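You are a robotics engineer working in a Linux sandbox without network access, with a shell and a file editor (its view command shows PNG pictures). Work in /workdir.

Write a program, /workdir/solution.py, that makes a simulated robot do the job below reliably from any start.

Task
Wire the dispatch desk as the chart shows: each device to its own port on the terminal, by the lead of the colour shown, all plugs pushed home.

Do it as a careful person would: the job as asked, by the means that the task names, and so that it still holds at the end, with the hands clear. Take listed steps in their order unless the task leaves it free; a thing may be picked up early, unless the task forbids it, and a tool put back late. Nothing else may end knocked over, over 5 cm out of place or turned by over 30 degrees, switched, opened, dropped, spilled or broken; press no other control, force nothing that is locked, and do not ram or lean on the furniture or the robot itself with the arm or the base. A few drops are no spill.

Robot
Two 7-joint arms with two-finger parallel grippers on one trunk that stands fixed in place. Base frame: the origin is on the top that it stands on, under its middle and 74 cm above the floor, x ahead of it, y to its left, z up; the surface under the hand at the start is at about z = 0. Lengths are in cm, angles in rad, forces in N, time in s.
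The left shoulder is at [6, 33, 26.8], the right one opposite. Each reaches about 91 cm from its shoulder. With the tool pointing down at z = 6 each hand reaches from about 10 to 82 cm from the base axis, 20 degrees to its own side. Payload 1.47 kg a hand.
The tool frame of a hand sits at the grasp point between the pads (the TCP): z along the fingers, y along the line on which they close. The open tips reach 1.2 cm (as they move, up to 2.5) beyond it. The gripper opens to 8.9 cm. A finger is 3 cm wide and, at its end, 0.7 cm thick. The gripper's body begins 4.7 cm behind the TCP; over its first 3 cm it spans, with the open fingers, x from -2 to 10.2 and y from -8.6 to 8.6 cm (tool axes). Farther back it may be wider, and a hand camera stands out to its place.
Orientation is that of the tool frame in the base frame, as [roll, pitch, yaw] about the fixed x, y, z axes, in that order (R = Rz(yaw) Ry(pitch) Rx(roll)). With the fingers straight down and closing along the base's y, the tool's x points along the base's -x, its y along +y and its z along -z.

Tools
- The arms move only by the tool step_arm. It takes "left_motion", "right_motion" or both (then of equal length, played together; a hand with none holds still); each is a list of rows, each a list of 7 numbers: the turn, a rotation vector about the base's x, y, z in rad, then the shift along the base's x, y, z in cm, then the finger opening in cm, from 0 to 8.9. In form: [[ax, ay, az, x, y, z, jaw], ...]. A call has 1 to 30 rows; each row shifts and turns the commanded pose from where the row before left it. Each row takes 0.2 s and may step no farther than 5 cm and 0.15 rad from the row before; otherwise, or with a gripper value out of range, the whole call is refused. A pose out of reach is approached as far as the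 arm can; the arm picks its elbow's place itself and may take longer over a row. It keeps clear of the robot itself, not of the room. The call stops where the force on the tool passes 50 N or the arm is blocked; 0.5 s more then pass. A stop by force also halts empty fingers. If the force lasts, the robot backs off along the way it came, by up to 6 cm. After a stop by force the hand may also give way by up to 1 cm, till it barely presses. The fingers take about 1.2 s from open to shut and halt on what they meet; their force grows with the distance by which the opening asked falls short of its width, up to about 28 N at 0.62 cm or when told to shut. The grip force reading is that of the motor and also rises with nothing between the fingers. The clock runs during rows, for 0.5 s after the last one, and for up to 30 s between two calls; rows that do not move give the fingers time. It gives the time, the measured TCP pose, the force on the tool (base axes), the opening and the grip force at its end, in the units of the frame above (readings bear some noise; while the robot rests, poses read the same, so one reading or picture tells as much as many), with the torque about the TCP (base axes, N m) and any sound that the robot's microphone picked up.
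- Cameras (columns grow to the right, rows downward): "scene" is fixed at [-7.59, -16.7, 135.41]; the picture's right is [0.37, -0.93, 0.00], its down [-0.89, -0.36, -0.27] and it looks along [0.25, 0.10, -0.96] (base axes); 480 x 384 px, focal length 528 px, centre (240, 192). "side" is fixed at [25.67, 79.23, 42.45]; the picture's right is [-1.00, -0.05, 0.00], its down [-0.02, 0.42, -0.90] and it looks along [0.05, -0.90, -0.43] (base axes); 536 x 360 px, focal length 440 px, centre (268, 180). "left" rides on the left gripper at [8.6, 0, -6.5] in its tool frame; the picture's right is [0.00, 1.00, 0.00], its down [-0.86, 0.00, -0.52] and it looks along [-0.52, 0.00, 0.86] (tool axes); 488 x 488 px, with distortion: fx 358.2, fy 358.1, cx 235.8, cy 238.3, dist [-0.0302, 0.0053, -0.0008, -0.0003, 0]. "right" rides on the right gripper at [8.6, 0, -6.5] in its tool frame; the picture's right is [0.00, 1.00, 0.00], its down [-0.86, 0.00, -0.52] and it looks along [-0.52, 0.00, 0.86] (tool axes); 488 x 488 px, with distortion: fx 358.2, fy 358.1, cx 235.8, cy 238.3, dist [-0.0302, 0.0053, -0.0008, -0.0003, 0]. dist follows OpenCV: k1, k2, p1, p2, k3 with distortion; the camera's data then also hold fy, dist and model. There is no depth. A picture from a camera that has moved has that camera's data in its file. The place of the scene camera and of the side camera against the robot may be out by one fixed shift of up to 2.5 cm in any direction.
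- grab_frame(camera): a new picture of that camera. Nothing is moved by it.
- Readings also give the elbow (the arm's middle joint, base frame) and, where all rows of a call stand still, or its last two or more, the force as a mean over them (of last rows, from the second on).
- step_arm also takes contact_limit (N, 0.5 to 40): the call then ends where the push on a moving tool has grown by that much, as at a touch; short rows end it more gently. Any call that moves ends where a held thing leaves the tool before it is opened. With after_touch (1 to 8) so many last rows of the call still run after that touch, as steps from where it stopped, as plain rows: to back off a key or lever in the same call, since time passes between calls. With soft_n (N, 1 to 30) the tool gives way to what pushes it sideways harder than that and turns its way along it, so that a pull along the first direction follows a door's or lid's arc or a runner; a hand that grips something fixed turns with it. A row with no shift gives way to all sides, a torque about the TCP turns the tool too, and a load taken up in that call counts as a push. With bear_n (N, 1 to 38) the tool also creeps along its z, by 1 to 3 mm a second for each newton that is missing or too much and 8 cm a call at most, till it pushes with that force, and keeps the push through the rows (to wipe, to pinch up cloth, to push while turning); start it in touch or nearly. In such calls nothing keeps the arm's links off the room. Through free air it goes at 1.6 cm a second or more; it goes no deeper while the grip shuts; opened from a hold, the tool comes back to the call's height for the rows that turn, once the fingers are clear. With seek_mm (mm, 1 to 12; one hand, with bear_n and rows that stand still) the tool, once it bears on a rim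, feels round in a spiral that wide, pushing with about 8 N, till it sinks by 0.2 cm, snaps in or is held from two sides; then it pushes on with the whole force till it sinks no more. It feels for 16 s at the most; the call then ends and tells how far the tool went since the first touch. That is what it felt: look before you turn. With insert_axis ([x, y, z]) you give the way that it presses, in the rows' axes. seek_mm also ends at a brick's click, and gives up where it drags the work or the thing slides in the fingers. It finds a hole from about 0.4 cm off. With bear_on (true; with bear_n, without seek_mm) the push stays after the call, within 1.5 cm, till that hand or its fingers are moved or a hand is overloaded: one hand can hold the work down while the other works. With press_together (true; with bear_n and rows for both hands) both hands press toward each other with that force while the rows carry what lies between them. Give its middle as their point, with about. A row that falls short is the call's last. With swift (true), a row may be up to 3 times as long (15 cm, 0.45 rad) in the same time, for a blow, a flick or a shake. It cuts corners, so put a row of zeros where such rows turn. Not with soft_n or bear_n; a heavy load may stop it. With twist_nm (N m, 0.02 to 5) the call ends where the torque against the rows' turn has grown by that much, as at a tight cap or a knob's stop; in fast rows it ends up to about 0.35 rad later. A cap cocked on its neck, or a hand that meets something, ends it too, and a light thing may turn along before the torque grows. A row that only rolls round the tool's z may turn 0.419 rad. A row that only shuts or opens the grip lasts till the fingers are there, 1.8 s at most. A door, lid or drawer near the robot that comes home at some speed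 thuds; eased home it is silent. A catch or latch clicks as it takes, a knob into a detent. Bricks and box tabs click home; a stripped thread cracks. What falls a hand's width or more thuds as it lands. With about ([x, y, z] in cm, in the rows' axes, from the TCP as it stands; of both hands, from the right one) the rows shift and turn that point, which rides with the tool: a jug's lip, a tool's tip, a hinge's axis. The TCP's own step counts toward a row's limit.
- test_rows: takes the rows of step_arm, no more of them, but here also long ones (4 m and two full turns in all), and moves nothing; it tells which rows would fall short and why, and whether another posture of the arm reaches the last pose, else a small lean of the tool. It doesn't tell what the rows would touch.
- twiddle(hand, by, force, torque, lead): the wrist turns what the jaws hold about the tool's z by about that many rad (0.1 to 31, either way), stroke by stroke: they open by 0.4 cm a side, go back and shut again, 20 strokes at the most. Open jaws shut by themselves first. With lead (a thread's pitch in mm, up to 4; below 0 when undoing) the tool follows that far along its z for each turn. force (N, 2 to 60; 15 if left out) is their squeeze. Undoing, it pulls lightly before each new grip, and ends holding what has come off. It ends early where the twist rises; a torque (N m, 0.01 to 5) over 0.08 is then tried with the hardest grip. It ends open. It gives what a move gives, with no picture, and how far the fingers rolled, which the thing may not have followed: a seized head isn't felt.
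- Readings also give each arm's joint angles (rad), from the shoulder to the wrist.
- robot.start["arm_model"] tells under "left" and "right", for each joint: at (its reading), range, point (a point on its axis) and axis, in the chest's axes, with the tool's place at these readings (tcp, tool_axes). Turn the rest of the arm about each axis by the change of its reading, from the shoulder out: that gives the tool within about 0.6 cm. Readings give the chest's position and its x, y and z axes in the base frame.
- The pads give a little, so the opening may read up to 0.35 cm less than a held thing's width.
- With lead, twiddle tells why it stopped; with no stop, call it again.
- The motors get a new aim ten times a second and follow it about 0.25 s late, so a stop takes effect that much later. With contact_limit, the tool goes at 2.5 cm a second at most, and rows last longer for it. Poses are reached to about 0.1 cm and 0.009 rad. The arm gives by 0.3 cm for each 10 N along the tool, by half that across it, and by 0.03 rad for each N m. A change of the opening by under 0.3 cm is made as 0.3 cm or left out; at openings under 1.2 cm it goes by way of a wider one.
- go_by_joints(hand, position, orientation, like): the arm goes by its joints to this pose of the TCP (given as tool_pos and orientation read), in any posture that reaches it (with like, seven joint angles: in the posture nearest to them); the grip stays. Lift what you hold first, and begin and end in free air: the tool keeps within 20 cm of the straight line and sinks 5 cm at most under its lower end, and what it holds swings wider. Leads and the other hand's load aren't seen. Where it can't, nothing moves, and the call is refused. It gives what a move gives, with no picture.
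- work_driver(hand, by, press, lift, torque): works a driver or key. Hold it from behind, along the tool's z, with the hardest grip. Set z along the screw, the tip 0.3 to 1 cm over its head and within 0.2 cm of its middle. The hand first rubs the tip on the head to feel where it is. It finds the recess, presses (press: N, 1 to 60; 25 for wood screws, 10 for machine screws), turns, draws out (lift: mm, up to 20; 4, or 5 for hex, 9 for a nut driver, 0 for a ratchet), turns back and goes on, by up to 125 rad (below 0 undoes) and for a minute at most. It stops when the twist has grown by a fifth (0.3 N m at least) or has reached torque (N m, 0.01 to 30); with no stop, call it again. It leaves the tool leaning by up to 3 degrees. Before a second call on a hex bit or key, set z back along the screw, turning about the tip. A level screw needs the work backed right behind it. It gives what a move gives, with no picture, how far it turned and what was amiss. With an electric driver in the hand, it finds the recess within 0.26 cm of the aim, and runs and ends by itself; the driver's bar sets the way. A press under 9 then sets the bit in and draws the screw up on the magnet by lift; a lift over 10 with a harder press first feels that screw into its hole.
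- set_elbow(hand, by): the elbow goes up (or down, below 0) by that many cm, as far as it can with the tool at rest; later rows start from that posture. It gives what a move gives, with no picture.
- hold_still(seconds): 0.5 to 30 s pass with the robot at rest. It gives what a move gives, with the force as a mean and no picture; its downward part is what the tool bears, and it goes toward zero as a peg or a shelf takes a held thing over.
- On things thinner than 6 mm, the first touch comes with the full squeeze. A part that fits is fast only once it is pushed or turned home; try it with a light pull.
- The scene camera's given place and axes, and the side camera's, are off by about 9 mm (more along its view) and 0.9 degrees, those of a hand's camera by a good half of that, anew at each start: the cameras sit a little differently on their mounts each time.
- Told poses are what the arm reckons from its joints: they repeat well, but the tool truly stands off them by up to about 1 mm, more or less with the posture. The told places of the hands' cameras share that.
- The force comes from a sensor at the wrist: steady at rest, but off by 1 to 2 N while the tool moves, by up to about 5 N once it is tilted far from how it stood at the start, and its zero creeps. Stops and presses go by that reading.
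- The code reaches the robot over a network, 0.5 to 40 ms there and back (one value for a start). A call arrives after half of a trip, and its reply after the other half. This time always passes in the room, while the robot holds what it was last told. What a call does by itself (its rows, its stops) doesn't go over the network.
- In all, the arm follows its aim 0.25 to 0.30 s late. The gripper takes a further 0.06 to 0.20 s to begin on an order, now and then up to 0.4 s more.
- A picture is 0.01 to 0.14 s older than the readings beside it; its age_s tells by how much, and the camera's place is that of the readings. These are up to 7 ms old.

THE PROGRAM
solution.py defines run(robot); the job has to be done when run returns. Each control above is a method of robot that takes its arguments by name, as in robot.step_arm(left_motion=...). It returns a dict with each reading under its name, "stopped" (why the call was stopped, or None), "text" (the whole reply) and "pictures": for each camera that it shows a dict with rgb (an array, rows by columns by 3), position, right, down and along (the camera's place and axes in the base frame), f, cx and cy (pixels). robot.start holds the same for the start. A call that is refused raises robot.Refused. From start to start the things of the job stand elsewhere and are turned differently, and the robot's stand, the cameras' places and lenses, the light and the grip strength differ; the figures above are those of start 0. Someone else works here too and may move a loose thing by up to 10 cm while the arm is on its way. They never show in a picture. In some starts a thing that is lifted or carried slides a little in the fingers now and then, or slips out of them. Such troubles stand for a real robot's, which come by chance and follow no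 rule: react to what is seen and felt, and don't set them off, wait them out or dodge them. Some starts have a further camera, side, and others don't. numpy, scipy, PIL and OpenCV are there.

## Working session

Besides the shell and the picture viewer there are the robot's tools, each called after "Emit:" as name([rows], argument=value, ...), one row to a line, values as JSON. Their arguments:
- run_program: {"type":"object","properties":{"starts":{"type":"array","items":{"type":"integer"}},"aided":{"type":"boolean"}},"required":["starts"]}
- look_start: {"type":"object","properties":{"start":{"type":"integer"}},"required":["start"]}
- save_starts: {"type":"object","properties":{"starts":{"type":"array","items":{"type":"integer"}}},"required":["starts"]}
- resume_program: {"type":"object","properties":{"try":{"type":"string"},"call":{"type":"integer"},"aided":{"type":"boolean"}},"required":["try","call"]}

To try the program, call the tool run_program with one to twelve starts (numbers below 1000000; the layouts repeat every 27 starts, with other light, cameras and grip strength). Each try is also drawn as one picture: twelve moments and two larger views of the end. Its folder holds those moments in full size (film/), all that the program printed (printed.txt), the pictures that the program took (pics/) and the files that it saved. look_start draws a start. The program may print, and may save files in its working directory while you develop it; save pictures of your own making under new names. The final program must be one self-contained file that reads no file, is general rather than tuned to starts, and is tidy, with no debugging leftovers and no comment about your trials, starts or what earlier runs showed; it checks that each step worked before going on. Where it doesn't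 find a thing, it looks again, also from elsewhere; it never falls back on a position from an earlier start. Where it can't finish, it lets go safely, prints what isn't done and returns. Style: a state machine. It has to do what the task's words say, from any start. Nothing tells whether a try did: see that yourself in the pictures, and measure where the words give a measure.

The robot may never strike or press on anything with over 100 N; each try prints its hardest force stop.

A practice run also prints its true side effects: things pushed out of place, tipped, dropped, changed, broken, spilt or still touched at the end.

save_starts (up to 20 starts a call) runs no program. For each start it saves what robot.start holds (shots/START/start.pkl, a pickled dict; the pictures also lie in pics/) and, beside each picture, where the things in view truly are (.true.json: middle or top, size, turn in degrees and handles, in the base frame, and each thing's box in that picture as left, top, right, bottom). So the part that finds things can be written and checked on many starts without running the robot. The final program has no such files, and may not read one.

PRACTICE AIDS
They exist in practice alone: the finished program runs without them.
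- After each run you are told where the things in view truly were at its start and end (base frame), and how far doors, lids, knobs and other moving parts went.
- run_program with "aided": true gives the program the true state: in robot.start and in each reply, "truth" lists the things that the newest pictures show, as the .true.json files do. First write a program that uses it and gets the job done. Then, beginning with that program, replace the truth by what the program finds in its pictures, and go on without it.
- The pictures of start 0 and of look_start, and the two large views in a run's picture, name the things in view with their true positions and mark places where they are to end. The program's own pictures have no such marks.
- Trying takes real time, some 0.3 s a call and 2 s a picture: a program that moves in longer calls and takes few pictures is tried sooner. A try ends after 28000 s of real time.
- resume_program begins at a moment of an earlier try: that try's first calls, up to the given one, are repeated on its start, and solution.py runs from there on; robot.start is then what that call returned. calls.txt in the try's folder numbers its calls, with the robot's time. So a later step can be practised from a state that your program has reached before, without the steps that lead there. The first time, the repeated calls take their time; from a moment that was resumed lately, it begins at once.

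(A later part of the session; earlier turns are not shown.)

```bash
cd /workdir && cat src/h_job.py
```

```text
# ------------------------------------------------------------------------------ state machine

HOVER = 7.0              # height above a grip from which it is checked by eye
PLAN_LIMIT = 70
HARD_PUSH = 38.0
EDGE_WIDTH = 1.635       # a gripped plug that reads less lies on its narrow side


class State(Enum):
    SURVEY = "survey"        # find the sockets
    CHART = "chart"          # read which colour goes where
    LOOK = "look"            # find the leads
    PLAN = "plan"            # choose the next grip and carry, and go above it
    APPROACH = "approach"    # check the grip from close by
    GRIP = "grip"
    CARRY = "carry"
    PUT_DOWN = "put_down"
    TURN = "turn"            # roll over a plug that lies the wrong way up for its socket
    AIM = "aim"              # see how the plug sits in the fingers and line it up
    INSERT = "insert"
    RELEASE = "release"
    CHECK = "check"          # look at plugs that should be home
    PRESS = "press"          # take a new grip on a plug that is partly in and push it home
    FINISH = "finish"        # clear the hands and tell what is done


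def survey_pose(x, y):
    """A pose for looking at the devices' fronts; far out to the side it turns to keep the wrist at ease."""
    return pose([x, y, 15.0], np.sign(y) * np.radians(0.85) * max(0.0, abs(y) - BASE["left"][1]), np.radians(15))


def look_pose(hand, x, y, lean):
    """A pose for looking down at the desk, turned so that the arm stays out of the picture."""
    bearing = np.arctan2(y - BASE[hand][1], x - BASE[hand][0])
    return pose([x, y, 27.0], SIDE[hand] * max(0.0, SIDE[hand] * bearing + np.radians(15)), np.radians(lean))


class Job:
    def __init__(self, robot):
        self.rig = Rig(robot)
        self.rounds = dict.fromkeys(State, 0)
        self.fronts = []         # views of the devices' fronts
        self.row = None
        self.leads = []
        self.move = None
        self.taken = None        # the pose in which the fingers were shut
        self.held = None         # the gripped plug, in the tool's frame
        self.setbacks = []
        self.doubtful = []       # filled sockets that wait for a check
        self.pressing = None

    def run(self):
        state = State.SURVEY
        while state:
            state = getattr(self, state.value)()

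    def again(self, state, limit):
        """Count one more round of a state; False once the limit is used up."""
        self.rounds[state] += 1
        return self.rounds[state] < limit

    def setback(self, weight, at_grip=False):
        """Remember that the present move failed, so that others are preferred."""
        self.setbacks.append(Setback(self.move, weight, at_grip))

    def hands_in_turn(self):
        """The hands, first the one that stands nearer to the other's side."""
        return sorted(HANDS, key=lambda hand: SIDE[hand] * self.rig.aim[hand][1])

    # -- finding things

    def survey(self):
        rig, attempt = self.rig, self.rounds[State.SURVEY]
        rig.jaw = dict.fromkeys(HANDS, 6.5)
        views = {hand: [] for hand in HANDS}
        for y in np.linspace(54, 6, 5) + (0, 5, -4)[attempt]:
            goals = {hand: survey_pose(33.0 - attempt, y - 30 + 30 * SIDE[hand]) for hand in HANDS}
            for hand in HANDS:
                if not views[hand]:
                    rig.travel(hand, goals[hand])
            rig.move({hand: [goal] for hand, goal in goals.items()})
            for hand in HANDS:
                views[hand].append(rig.look(hand))
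        for hand in HANDS:
            mount, quality = calibrate_mount(views[hand])
            if quality > 0.5:
                rig.mount[hand] = mount
                self.fronts += views[hand]
        self.row = Row(locate_sockets(self.fronts)) if self.fronts else None
        if self.row and split_row(self.row.sockets):
            return State.CHART
        return State.SURVEY if self.again(State.SURVEY, 3) else State.FINISH

    def chart(self):
        rig, (ports, devices) = self.rig, split_row(self.row.sockets)
        stands = ((0, 0, 30, 37), (4, 3, 30, 42), (2, -4, 33, 33), (7, 0, 27, 47))
        back, aside, height, lean = stands[self.rounds[State.CHART]]
        y = ports[len(ports) // 2].place[1] + aside
        hand = "left" if y > -5 else "right"
        rig.park(OTHER[hand])
        rig.go(hand, pose([self.row.face_x - back, y, height], 0.0, np.radians(lean)), JAW_WIDE)
        chart = read_chart(rig.look(hand), self.row.face_x)
        if chart and assign_colours(ports, devices, chart):
            return State.LOOK
        return State.CHART if self.again(State.CHART, len(stands)) else State.FINISH

    def look(self):
        rig, stands = self.rig, ((14, 0, -20), (16, 6, -27), (11, -6, -14))
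        back, aside, lean = stands[self.rounds[State.LOOK]]
        views = []
        for out in (13, 30, 47):
            goals = {hand: look_pose(hand, self.row.face_x - back, self.row.middle + aside + SIDE[hand] * out, lean)
                     for hand in HANDS}
            for hand in [] if views else self.hands_in_turn():
                rig.travel(hand, goals[hand])
            rig.jaw = dict.fromkeys(HANDS, JAW_WIDE)
            rig.move({hand: [goal] for hand, goal in goals.items()})
            views += [rig.look(hand) for hand in HANDS]
        desk = DeskMap(views, self.row)
        found = [desk.find_lead(colour, self.row.of(colour)) for colour in COLOURS]
        self.leads = [lead for lead in found if lead]
        missing = [colour for colour, lead in zip(COLOURS, found)
                   if not lead and not all(socket.filled for socket in self.row.of(colour))]
        if missing and self.again(State.LOOK, len(stands)):
            return State.LOOK
        self.rounds[State.LOOK] = 0
        return State.PLAN

    def plan(self):
        moves = Planner(self.row, self.leads, self.setbacks).moves()
        if not moves or not self.again(State.PLAN, PLAN_LIMIT):
            return State.FINISH
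        rig, best = self.rig, moves[0]
        rig.park(OTHER[best.hand])
        arrived = rig.travel(best.hand, best.grip)
        for self.move in moves if arrived else []:
            if (self.move.cost < best.cost + 1 and self.move.hand == best.hand and np.allclose(self.move.grip, best.grip)
                    and rig.reaches(best.hand, [best.grip, *self.move.carry, self.move.ending])):
                return State.APPROACH
        self.move = best
        self.setback(1.0, at_grip=not arrived)
        return State.PLAN

    # -- taking and carrying

    def approach(self):
        rig, move = self.rig, self.move
        rig.jaw[move.hand] = GRIP_JAW
        if rig.move({move.hand: [moved(move.grip, z=HOVER)] * 2}):
            self.setback(1.0, at_grip=True)
            return State.LOOK
        view = rig.look(move.hand)
        if move.plug:
            self.held = fit_plug([view], move.lead.colour, move.plug, (0.35, 0.35, 0.1, 0.02, 0.06, 0.08))
            shift = np.r_[(self.held.centre - move.plug.centre)[:2], wrap(self.held.heading - move.plug.heading)]
            there = self.held.quality > 0.45 and np.linalg.norm(shift[:2]) < 1.0
        else:
            shift = cable_offset(view, move.lead.colour, move.spot)
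            there = shift is not None
        if not there:
            self.setback(0.6, at_grip=True)
            return State.LOOK
        move.spot = move.spot + shift
        return State.GRIP

    def take(self, hand, grip, allowed):
        """Come down to a grip and shut the fingers, unless the hand is held up by more than is allowed."""
        rig = self.rig
        heights = [2.5, 0.6, 0.4, 0.2, 0.1, 0.0] + [-0.1, -0.2] * bool(grip[5])
        rig.move({hand: [moved(grip, z=height) for height in heights]}, stride=0.5, contact_limit=4)
        short = rig.measured(hand)[2] - grip[2]
        if short > allowed:
            return False
        # The lower finger of a rolled hand rises as it shuts, so it is set on the desk with a light push.
        settle = -0.45 * abs(np.sin(grip[5])) if short < 0.25 and grip[5] else 0.12 * (short > 0.15)
        if settle:
            rig.move({hand: [moved(rig.aim[hand], z=settle)]})
        rig.set_jaw(hand, 0.0)
        rig.wait(hand, 2)
        self.taken = rig.measured(hand)
        return True

    def grip(self):
        move = self.move
        if not (self.take(move.hand, move.grip, 0.6 if move.plug else 0.2) and self.holding()):
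            self.setback(0.8, at_grip=True)
            return State.RELEASE
        if move.plug:
            axes = tool_axes(*self.taken[3:])
            self.held = Plug((self.held.centre - self.taken[:3]) @ axes, axes.T @ self.held.axes)
        return State.CARRY

    def holding(self):
        width = self.rig.opening(self.move.hand)
        return 1.45 < width < (2.25 if self.move.style.get("roll") else 1.85) if self.move.plug else 0.12 < width < 0.6

    def carry(self):
        rig, move, hand = self.rig, self.move, self.move.hand
        stopped = (rig.move({hand: [moved(rig.aim[hand], z=0.6)]}, stride=0.3)
                   or rig.move({hand: move.carry}, stride=0.5, contact_limit=6))
        if not self.holding():
            self.setback(0.2)
            return State.RELEASE
        if stopped:
            self.setback(1.0)
            pull = rig.force(hand)
            rig.move({hand: [moved(rig.aim[hand], *(1.5 * pull / max(np.linalg.norm(pull), 3.0)))]}, stride=0.5)
            return State.PUT_DOWN
        self.rounds[State.AIM] = 0
        if move.socket:
            return State.AIM
        self.setback(0.2)
        return State.TURN if move.turn_for else State.PUT_DOWN

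    def put_down(self):
        rig, move, hand = self.rig, self.move, self.move.hand
        now = rig.aim[hand]
        if move.socket and now[0] > self.row.face_x - 10 and abs(now[3]) < 0.8:
            side = 1 if move.socket is self.row.of(move.lead.colour)[0] else -1
            rest = pose([self.row.face_x - 12, now[1] - 3 * side, self.taken[2] + LIFT], 0.8 * side, self.taken[4])
            rig.move({hand: [moved(now, x=-2.0), rest]}, stride=0.5, contact_limit=6)
        low = pose([*rig.aim[hand][:2], self.taken[2] + 0.12], rig.aim[hand][3], *self.taken[4:])
        low = next((moved(low, x=-back) for back in range(9) if hand_room(moved(low, x=-back), self.row) > 0.4), low)
        rig.move({hand: [np.r_[low[:2], rig.aim[hand][2], low[3:]], low]}, stride=0.5, contact_limit=4)
        return State.RELEASE

    def turn(self):
        rig, move, hand = self.rig, self.move, self.move.hand
        rig.move({hand: [moved(move.ending, z=LIFT - 1), move.ending]}, stride=0.5, contact_limit=6)
        rolled = abs(rig.measured(hand)[5] - move.ending[5]) < 0.1
        rig.set_jaw(hand, 1.5)
        rig.wait(hand, 2)
        away = moved(rig.aim[hand], *(-2.0 * tool_axes(*rig.aim[hand][3:])[:, 2]))
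        rig.move({hand: [away, pose(away[:3] + HOVER * UP, away[3])]}, stride=0.6)
        if rolled:
            move.turn_for.misses, move.turn_for.turns = 0, (-move.turn,)
        else:
            self.setback(1.0)
        return State.LOOK

    def release(self):
        rig, hand = self.rig, self.move.hand
        self.let_go(hand)
        if "pop" in rig.heard or all(socket.filled for socket in self.row.sockets):
            self.doubtful = [socket for socket in self.row.sockets if socket.filled]
        rig.heard = ""
        return State.CHECK if self.doubtful else State.LOOK

    def let_go(self, hand):
        self.rig.set_jaw(hand, GRIP_JAW - 0.2)
        self.rig.wait(hand, 1)
        self.rig.move({hand: [moved(self.rig.aim[hand], z=HOVER)]}, stride=1.2)

    # -- plugging in

    def plug_pose(self, gap):
        """The tool pose that holds the plug level and in line with its socket, its body gap from the device."""
        lean = np.arctan2(self.held.axes[2, 0], -self.held.axes[0, 0])
        centre = self.move.socket.place - [BODY_HALF[0] + gap, 0, 0]
        return pose(centre - tool_axes(0.0, lean) @ self.held.centre, 0.0, lean)

    def plug_gap(self):
        """How far the held plug's body stands from the device."""
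        return self.plug_pose(0.0)[0] - self.rig.measured(self.move.hand)[0]

    def push_hard(self, hand):
        """Push the gripped plug straight on, slowly, until the arm meets firm resistance."""
        rig = self.rig
        if not rig.move({hand: [moved(rig.aim[hand], x=3.55)]}, stride=0.12, contact_limit=HARD_PUSH):
            rig.move({hand: [rig.measured(hand)]})

    def aim(self):
        rig, move, hand = self.rig, self.move, self.move.hand
        stopped = rig.move({hand: [self.plug_pose(AIM_GAP)] * 2}, stride=0.5, contact_limit=6)
        if not self.holding():
            return State.RELEASE
        view = rig.look(hand)
        centre = self.held.centre * [1, 0, 1]
        guess = Plug(view.from_tool(centre), view.tool_axes @ tool_axes(0.0, self.plug_pose(0.0)[4]).T)
        seen = fit_gripped_plug(view, move.lead.colour, guess)
        self.held = Plug((seen.centre - view.tool_place) @ view.tool_axes * [1, 0, 1], view.tool_axes.T @ seen.axes)
        if stopped or seen.quality < 0.35 or not np.radians(1) < self.plug_pose(0.0)[4] < np.radians(30):
            self.setback(0.3)
            return State.PUT_DOWN
        return State.INSERT

    def insert(self):
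        rig, socket, hand = self.rig, self.move.socket, self.move.hand
        nose, heard = NOSE_LENGTH[socket.kind], len(rig.heard)
        on_edge = socket.kind != "round" and rig.opening(hand) < EDGE_WIDTH
        rig.move({hand: [self.plug_pose(AIM_GAP - 1.0), self.plug_pose(nose + 0.35)]}, stride=0.5, contact_limit=6)
        if self.plug_gap() < nose + 0.8:
            rig.wait(hand, 5, bear_n=25, seek_mm=5 + 2 * self.rounds[State.AIM], insert_axis=[1, 0, 0])
        entered = "it sank" in rig.heard[heard:] and self.holding() and self.plug_gap() < nose - 0.15
        if entered and "snap" not in rig.heard[heard:]:
            self.push_hard(hand)
        socket.snapped = "snap" in rig.heard[heard:]
        socket.filled = socket.snapped or (entered and self.plug_gap() < nose - 0.4)
        if socket.filled:
            socket.presses = 0
            if not socket.snapped:
                self.doubtful.append(socket)
            return State.RELEASE
        if not self.holding():
            self.setback(0.3)
            return State.RELEASE
        rig.move({hand: [moved(rig.aim[hand], x=-2.0)]}, stride=0.5)
        if not on_edge and self.again(State.AIM, 3):
            return State.AIM
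        socket.misses += 2 if on_edge else socket.kind != "round"
        self.setback(0.3)
        return State.PUT_DOWN

    def check(self):
        rig, socket = self.rig, self.doubtful.pop(0)
        hand = "left" if socket.place[1] > 0 else "right"
        rig.park(OTHER[hand])
        for back, aside, lean in ((4.0, 0.0, 0), (6.0, -2.0 * SIDE[hand], 8)):
            goal = pose([self.row.face_x - back, socket.place[1] + aside, 16.0], 0.0, np.radians(lean))
            if abs(rig.aim[hand][2] - goal[2]) > 0.5 or rig.move({hand: [goal] * 2}):
                rig.go(hand, goal, 6.5)
            seen = fit_plug([rig.look(hand)], socket.colour, seated_plug(socket), (0.35, 0.1, 0.08, 0.02, 0.05, 0.05))
            if seen.quality > 0.6:
                break
        gap = seated_plug(socket).centre[0] - seen.centre[0]
        if seen.quality < 0.35:
            socket.filled = socket.snapped = False
        elif (gap > 0.4 or not socket.snapped) and socket.presses < 3:
            self.pressing = hand, socket, max(gap, 0.0)
            return State.PRESS
        else:
            socket.snapped = gap < 0.4
        if self.doubtful:
            return State.CHECK
        return State.FINISH if all(socket.filled for socket in self.row.sockets) else State.LOOK

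    def press(self):
        """With the grasp point on the plug's axis, a push doesn't tilt the plug in its socket."""
        rig, (hand, socket, gap) = self.rig, self.pressing
        back, above = ((1.2, 0.05), (3.6, 0.05), (1.2, 1.0))[socket.presses]
        goal = pose(seated_plug(socket).centre + [-gap - back, 0.0, above], 0.0, np.radians(16))
        socket.presses += 1
        rig.jaw[hand] = GRIP_JAW - 0.2
        rig.move({hand: [moved(goal, z=HOVER)] * 2})
        heard = len(rig.heard)
        if self.take(hand, goal, 0.3):
            rig.wait(hand, 10, bear_n=32, insert_axis=[1, 0, 0])
            if "snap" not in rig.heard[heard:]:
                self.push_hard(hand)
        self.let_go(hand)
        socket.snapped = "snap" in rig.heard[heard:]
        self.doubtful.insert(0, socket)
        return State.CHECK

    # -- ending

    def finish(self):
        for hand in self.hands_in_turn():
            self.rig.park(hand)
        if not self.row or not all(socket.colour for socket in self.row.sockets):
            print("Not done: the sockets or the chart could not be made out, so nothing is wired.")
        elif all(socket.snapped for socket in self.row.sockets):
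            print("All plugs are home.")
        else:
            print("Not done: no plug is home in the sockets for", ", ".join(
                f"{socket.colour} at y = {socket.place[1]:.0f}" for socket in self.row.sockets if not socket.snapped))


def run(robot):
    Job(robot).run()
```

```bash
cd /workdir && cat src/a_head.py src/c_rig.py src/d_sockets.py
```

```text
"""Wire the dispatch desk as its chart shows.

Lengths are in cm, angles in rad unless a name says degrees, forces in N. The base frame has x
ahead, y to the left and z up; the desk top is z = 0. A plug's heading is the direction in which
its nose points; the sockets face the robot, so a plug goes in at heading 0.
"""
from dataclasses import dataclass, field
from enum import Enum
from functools import cached_property
from itertools import product

import cv2
import numpy as np
from scipy import ndimage, sparse
from scipy.optimize import least_squares
from scipy.sparse.csgraph import dijkstra
from scipy.spatial import cKDTree
from scipy.spatial.transform import Rotation

HANDS = ("left", "right")
SIDE = {"left": 1, "right": -1}
OTHER = {"left": "right", "right": "left"}
COLOURS = ("red", "yellow", "green", "blue", "white")
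UP = np.array([0.0, 0.0, 1.0])

# The parts, as built.
BODY_HALF = np.array([1.5, 0.83, 0.8])    # plug body: along its axis, across, up
BODY_ROUNDING = 0.2
BOOT_END = 2.5                            # from the body's middle back to where the cable begins
CABLE_RADIUS = 0.2
SOCKET_SIZE = {"slot": (1.35, 0.6), "round": (0.7, 0.7), "jack": (1.32, 0.92)}
NOSE_LENGTH = {"slot": 0.9, "round": 1.0, "jack": 1.3}
PORT_PITCH = 3.6
NODES = 13                                # points by which a lead is modelled
SAG_LENGTH = 9.0                          # a cable that leaves a socket sinks to the desk over about this

# The robot's feet on the desk: middle and radius.
BASE = {"left": np.array([6.0, 33.0]), "right": np.array([6.0, -33.0])}
FEET = ((BASE["left"], 6.4), (BASE["right"], 6.4), (np.zeros(2), 5.0))
SHOULDER = {"left": np.array([9.0, 23.5]), "right": np.array([9.0, -23.5])}    # its housing, on a parked arm

# The hand.
CAMERA_PLACE = np.array([8.6, 0.0, -6.5])
CAMERA_AXES = np.array([[0.0, 1.0, 0.0], [-0.85624, 0.0, -0.51658], [-0.51658, 0.0, 0.85624]])
FINGER_HALF_WIDTH = 1.6
JAW_WIDE = 8.9


def unit(heading):
    return np.array([np.cos(heading), np.sin(heading), 0.0])


def ramp(value, low, high):
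    """0 at low, 1 at high, straight between and level beyond."""
    return np.clip((value - low) / (high - low), 0, 1)


def flat_unit(heading):
    return np.stack([np.cos(heading), np.sin(heading)], -1)


def wrap(angle):
    return (angle + np.pi) % (2 * np.pi) - np.pi


def spin(axis, angle):
    return Rotation.from_euler(axis, angle).as_matrix()


def tool_axes(heading, lean=0.0, roll=0.0):
    """Tool pointing down with its camera behind it; lean swings the fingers toward the heading."""
    return spin("z", heading) @ spin("x", roll) @ spin("y", -lean) @ np.diag([-1.0, 1.0, -1.0])


def tip_reach(opening):
    """How far the finger tips stand beyond the TCP; the fingers swing on links 5.5 cm long."""
    return np.sqrt(5.5 ** 2 - (opening / 2 - 0.9) ** 2) - 3.13


def sample(image, uv, order=1):
    return ndimage.map_coordinates(image, [uv[..., 1], uv[..., 0]], order=order, mode="nearest")



# --------------------------------------------------------------------------------------- arms

TRAVEL_HEIGHT = 25.0


def pose(place, heading, lean=0.0, roll=0.0):
    """A pose of a tool as one vector: x, y, z, heading, lean, roll."""
    return np.r_[place, heading, lean, roll]


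def moved(start, x=0.0, y=0.0, z=0.0):
    return start + [x, y, z, 0, 0, 0]


def raised(start):
    return moved(start, z=max(0.0, TRAVEL_HEIGHT - start[2]))


class Rig:
    """The two arms: keeps track of what they were told, moves them and takes their pictures."""

    def __init__(self, robot):
        self.robot = robot
        self.reading = robot.start
        self.aim = {hand: np.zeros(6) for hand in HANDS}
        self.aim = {hand: self.measured(hand) for hand in HANDS}
        self.jaw = {hand: min(self.opening(hand), JAW_WIDE) for hand in HANDS}
        self.mount = {hand: np.zeros(6) for hand in HANDS}
        self.seat = {hand: (robot.start["pictures"][hand]["position"] - self.aim[hand][:3]) @ self.axes(hand)
                     for hand in HANDS}
        self.heard = ""

    def axes(self, hand):
        return Rotation.from_euler("xyz", self.reading[hand + "_orientation"]).as_matrix()

    def measured(self, hand):
        heading, roll, dip = Rotation.from_matrix(self.axes(hand) @ tool_axes(0.0).T).as_euler("ZXY")
        near = self.aim[hand][3]
        return pose(self.reading[hand + "_tool_pos"], near + wrap(heading - near), -dip, roll)

    def opening(self, hand):
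        return self.reading[hand + "_gripper_width"]

    def force(self, hand):
        return np.array(self.reading[hand + "_ft_force"], float)

    def look(self, hand):
        picture = self.robot.grab_frame(camera=hand)["pictures"][hand]
        return View(picture, self.seat[hand], self.mount[hand], self.opening(hand))

    def steps(self, hand, path, stride, turn):
        """The poses along a path from the hand's aim, at most stride and turn apart."""
        poses = [self.aim[hand]]
        for goal in path:
            gap = goal - poses[-1]
            count = max(np.linalg.norm(gap[:3]) / stride, np.abs(gap[3:]).sum() / turn, 1)
            poses.extend(np.linspace(poses[-1], goal, int(np.ceil(count)) + 1)[1:])
        return poses

    def rows(self, hand, poses):
        rows = []
        for before, after in zip(poses, poses[1:]):
            turn = Rotation.from_matrix(tool_axes(*after[3:]) @ tool_axes(*before[3:]).T).as_rotvec()
            rows.append([*turn.tolist(), *(after - before)[:3].tolist(), float(self.jaw[hand])])
        return rows

    def arc(self, hand, goal):
        """A path to the goal that keeps its distance from the arm's own foot."""
        ends = np.array([self.aim[hand], goal])
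        offsets = ends[:, :2] - BASE[hand]
        bearings, radii = np.arctan2(offsets[:, 1], offsets[:, 0]), np.linalg.norm(offsets, axis=1)
        path = np.linspace(*ends, 8)
        path[:, :2] = BASE[hand] + np.linspace(*radii, 8)[:, None] * flat_unit(np.linspace(*bearings, 8))
        return path[1:]

    def travel(self, hand, goal):
        """Rise, then go to the goal at travelling height or more, with the elbow up. False if it fails."""
        if self.aim[hand][2] < TRAVEL_HEIGHT - 1:
            self.move({hand: [raised(self.aim[hand])]})
        goal = raised(goal)
        bearing = np.arctan2(*(goal[:2] - BASE[hand])[::-1])
        twist = np.clip(SIDE[hand] * (goal[3] - bearing) - np.pi, -2.9, 2.9)
        try:
            self.reading = self.robot.go_by_joints(
                hand=hand, position=goal[:3].tolist(), like=[-SIDE[hand] * bearing, -0.2, 0.0, 2.3, 0.0, 1.0, twist],
                orientation=Rotation.from_matrix(tool_axes(*goal[3:])).as_euler("xyz").tolist())
        except self.robot.Refused:
            path = self.arc(hand, goal)
            return self.reaches(hand, path) and not self.move({hand: path})
        self.heard += self.reading["text"]
        self.aim[hand] = goal
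        self.settle(hand, self.reading["stopped"])
        return not self.reading["stopped"]

    def go(self, hand, goal, jaw):
        """Travel to a goal and come down on it from above, with the fingers at an opening. False if it fails."""
        if not self.travel(hand, goal):
            return False
        self.jaw[hand] = jaw
        return not self.move({hand: [goal] * 2})

    def park(self, hand):
        goal = pose([22.0, SIDE[hand] * 52.0, 38.0], SIDE[hand] * np.radians(70))
        if np.abs(goal - self.aim[hand]).max() > 0.5:
            self.travel(hand, goal)

    def settle(self, hand, stopped):
        """Take the measured pose for the aim where the two have parted."""
        gap = np.abs(self.measured(hand) - self.aim[hand])
        if stopped or (np.linalg.norm(self.force(hand)) < 5 and (gap[:3].max() > 0.22 or gap[3:].max() > 0.02)):
            self.aim[hand] = self.measured(hand)

    def reaches(self, hand, path):
        """Whether the arm can follow the whole path from where it stands."""
        poses = next(poses for stride in (5, 8, 12, 20, 400)
                     if len(poses := self.steps(hand, path, stride, stride / 20)) <= 31)
        rows = self.rows(hand, poses)
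        try:
            return "short" not in self.robot.test_rows(**{hand + "_motion": rows})["text"]
        except self.robot.Refused:
            return False

    def move(self, paths, stride=4.5, **options):
        """Play a path of poses for one hand or both; returns why it was stopped, or None."""
        poses = {hand: self.steps(hand, path, stride, 0.13) for hand, path in paths.items()}
        length = max(len(steps) for steps in poses.values())
        for steps in poses.values():
            steps.extend([steps[-1]] * (length - len(steps)))
        for first in range(0, length - 1, 30):
            parts = {hand: steps[first:first + 31] for hand, steps in poses.items()}
            motions = {hand + "_motion": self.rows(hand, part) for hand, part in parts.items()}
            self.reading = self.robot.step_arm(**motions, **options)
            self.heard += self.reading["text"]
            stopped = self.reading["stopped"]
            if "out of reach" in self.reading["text"] or "would meet" in self.reading["text"]:
                stopped = stopped or "out of reach"
            for hand, part in parts.items():
                self.aim[hand] = part[-1]
                self.settle(hand, stopped or "bear_n" in options)
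            if stopped:
                return stopped
        return None

    def wait(self, hand, rows, **options):
        return self.move({hand: [self.aim[hand]] * rows}, **options)

    def set_jaw(self, hand, opening):
        self.jaw[hand] = opening
        return self.wait(hand, 1)


# ------------------------------------------------------------------------------------ sockets

@dataclass(eq=False)
class Socket:
    place: np.ndarray
    kind: str
    colour: str = ""
    filled: bool = False
    snapped: bool = False
    presses: int = 0
    misses: int = 0          # how often its plug would not go in since it was last turned over
    turns: tuple = (1, -1)   # the ways in which its plug may be rolled next


@dataclass
class Row:
    """The row of devices, known by its sockets from left to right."""
    sockets: list

    @property
    def face_x(self):
        return np.median([socket.place[0] for socket in self.sockets])

    @property
    def span(self):
        return self.sockets[-1].place[1] - 6.0, self.sockets[0].place[1] + 7.0

    @property
    def middle(self):
        return np.mean(self.span)

    def overhang(self, points):
        """How far points lie outside the part of the desk on which a lead is safe from the edges."""
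        return np.max([self.span[0] - 7 - points[..., 1], points[..., 1] - self.span[1] - 10, 8 - points[..., 0]], 0)

    def of(self, colour):
        return [socket for socket in self.sockets if socket.colour == colour]


def socket_sightings(view, face_x, middle_y, half_span):
    """Dark openings of a socket's size on the devices' fronts, as (point, kind, contrast)."""
    cell = 0.04
    ys, zs = np.arange(middle_y - half_span, middle_y + half_span, cell), np.arange(1.0, 6.5, cell)
    grid = np.stack(np.broadcast_arrays(face_x, ys[None], zs[:, None]), -1)
    grey = view.warp(view.rgb.astype(np.float32).mean(2), grid)
    shade = np.log(grey + 15)
    scores = []
    for kind, (width, height) in SOCKET_SIZE.items():
        inner = 0.6 if kind == "round" else 0.8
        size = [int(inner * side / cell) // 2 * 2 + 1 for side in (width, height)]
        inside = cv2.blur(shade, size)
        spread = np.sqrt(np.maximum(cv2.blur(shade ** 2, size) - inside ** 2, 0))
        beside, above = cv2.blur(shade, (5, size[1])), cv2.blur(shade, (size[0], 5))
        across, up = int((width / 2 + 0.22) / cell), int((height / 2 + 0.22) / cell)
        around = np.min([np.roll(beside, across, 1), np.roll(beside, -across, 1),
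                         np.roll(above, up, 0), np.roll(above, -up, 0)], 0)
        scores.append(around - inside - spread)
    usable = cv2.erode(view.warp(view.clear_of_fingers(), grid), np.ones((37, 49)), borderValue=0)
    best = np.max(scores, 0) * usable
    found = []
    for row, col in np.argwhere((best > 0.12) & (best == ndimage.maximum_filter(best, (25, 45)))):
        kind = list(SOCKET_SIZE)[np.argmax([score[row, col] for score in scores])]
        centre = np.array([col, row], float)
        for axis, side in enumerate(SOCKET_SIZE[kind]):
            spots = np.arange(-6, 6.1, 0.5)
            band = np.linspace(-0.2, 0.2, 7) * SOCKET_SIZE[kind][1 - axis] / cell
            edges = []
            for sign in (1, -1):
                out, across = sign * np.eye(2)[axis], np.eye(2)[1 - axis]
                uv = centre + (side / 2 / cell + spots)[None, :, None] * out + band[:, None, None] * across
                slope = ndimage.gaussian_filter1d(sample(grey, uv).mean(0), 2.5, order=1, mode="nearest")
                edges.append(sign * edge_offsets(slope[None], spots)[0][0])
            centre[axis] += np.mean(edges)
        point = np.array([face_x, ys[0] + centre[0] * cell, zs[0] + centre[1] * cell])
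        found.append((point, kind, best[row, col]))
    return found


def locate_sockets(views):
    """The sockets that the views show, from left to right, by stereo along the row of devices."""
    face_x = np.mean([view.onto_plane(view.centre, 2, 3.0)[0] for view in views])
    for search in (7.0, 1.0):
        seen = [(view.place, point, kind, contrast) for view in views
                for point, kind, contrast in socket_sightings(view, face_x, view.place[1], 14.0)]
        if len(seen) < 2:
            return []
        eyes, points, kinds, contrasts = (np.array(column) for column in zip(*seen))

        def on_face(x):
            return eyes + (points - eyes) * ((x - eyes[:, :1]) / (points - eyes)[:, :1])

        def agreement(x):
            gaps = np.linalg.norm((on_face(x)[:, None] - on_face(x)[None]) * [0, 1, 0.5], axis=2)
            return np.sum(np.exp(-(gaps / 0.25) ** 2) * (kinds[:, None] == kinds[None]))

        face_x = max(face_x + np.arange(-search, search, 0.02), key=agreement)
    points = on_face(face_x)
    level = max(points[:, 2], key=lambda z: contrasts @ (np.abs(points[:, 2] - z) < 0.25))
    unused = np.abs(points[:, 2] - level) < 0.5
    sockets = []
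    for index in np.argsort(-contrasts):
        if unused[index]:
            same = unused & (np.abs(points[:, 1] - points[index, 1]) < 1.0)
            unused &= ~same
            kind = max(SOCKET_SIZE, key=lambda name: contrasts[same & (kinds == name)].sum())
            sockets.append((contrasts[same].sum(), Socket(np.median(points[same], 0), kind)))
    strongest = sorted(sockets, key=lambda entry: -entry[0])[:2 * len(COLOURS)]
    return sorted((socket for _, socket in strongest), key=lambda socket: -socket.place[1])


def split_row(sockets):
    """The terminal's evenly spaced ports and the devices' sockets, or None if the row isn't whole."""
    count = len(COLOURS)
    for first in range(len(sockets) - count + 1):
        ports = sockets[first:first + count]
        gaps = -np.diff([port.place[1] for port in ports])
        devices = sockets[:first] + sockets[first + count:]
        if np.all(np.abs(gaps - PORT_PITCH) < 0.5) and sorted(s.kind for s in ports) == sorted(s.kind for s in devices):
            return ports, devices
    return None
```

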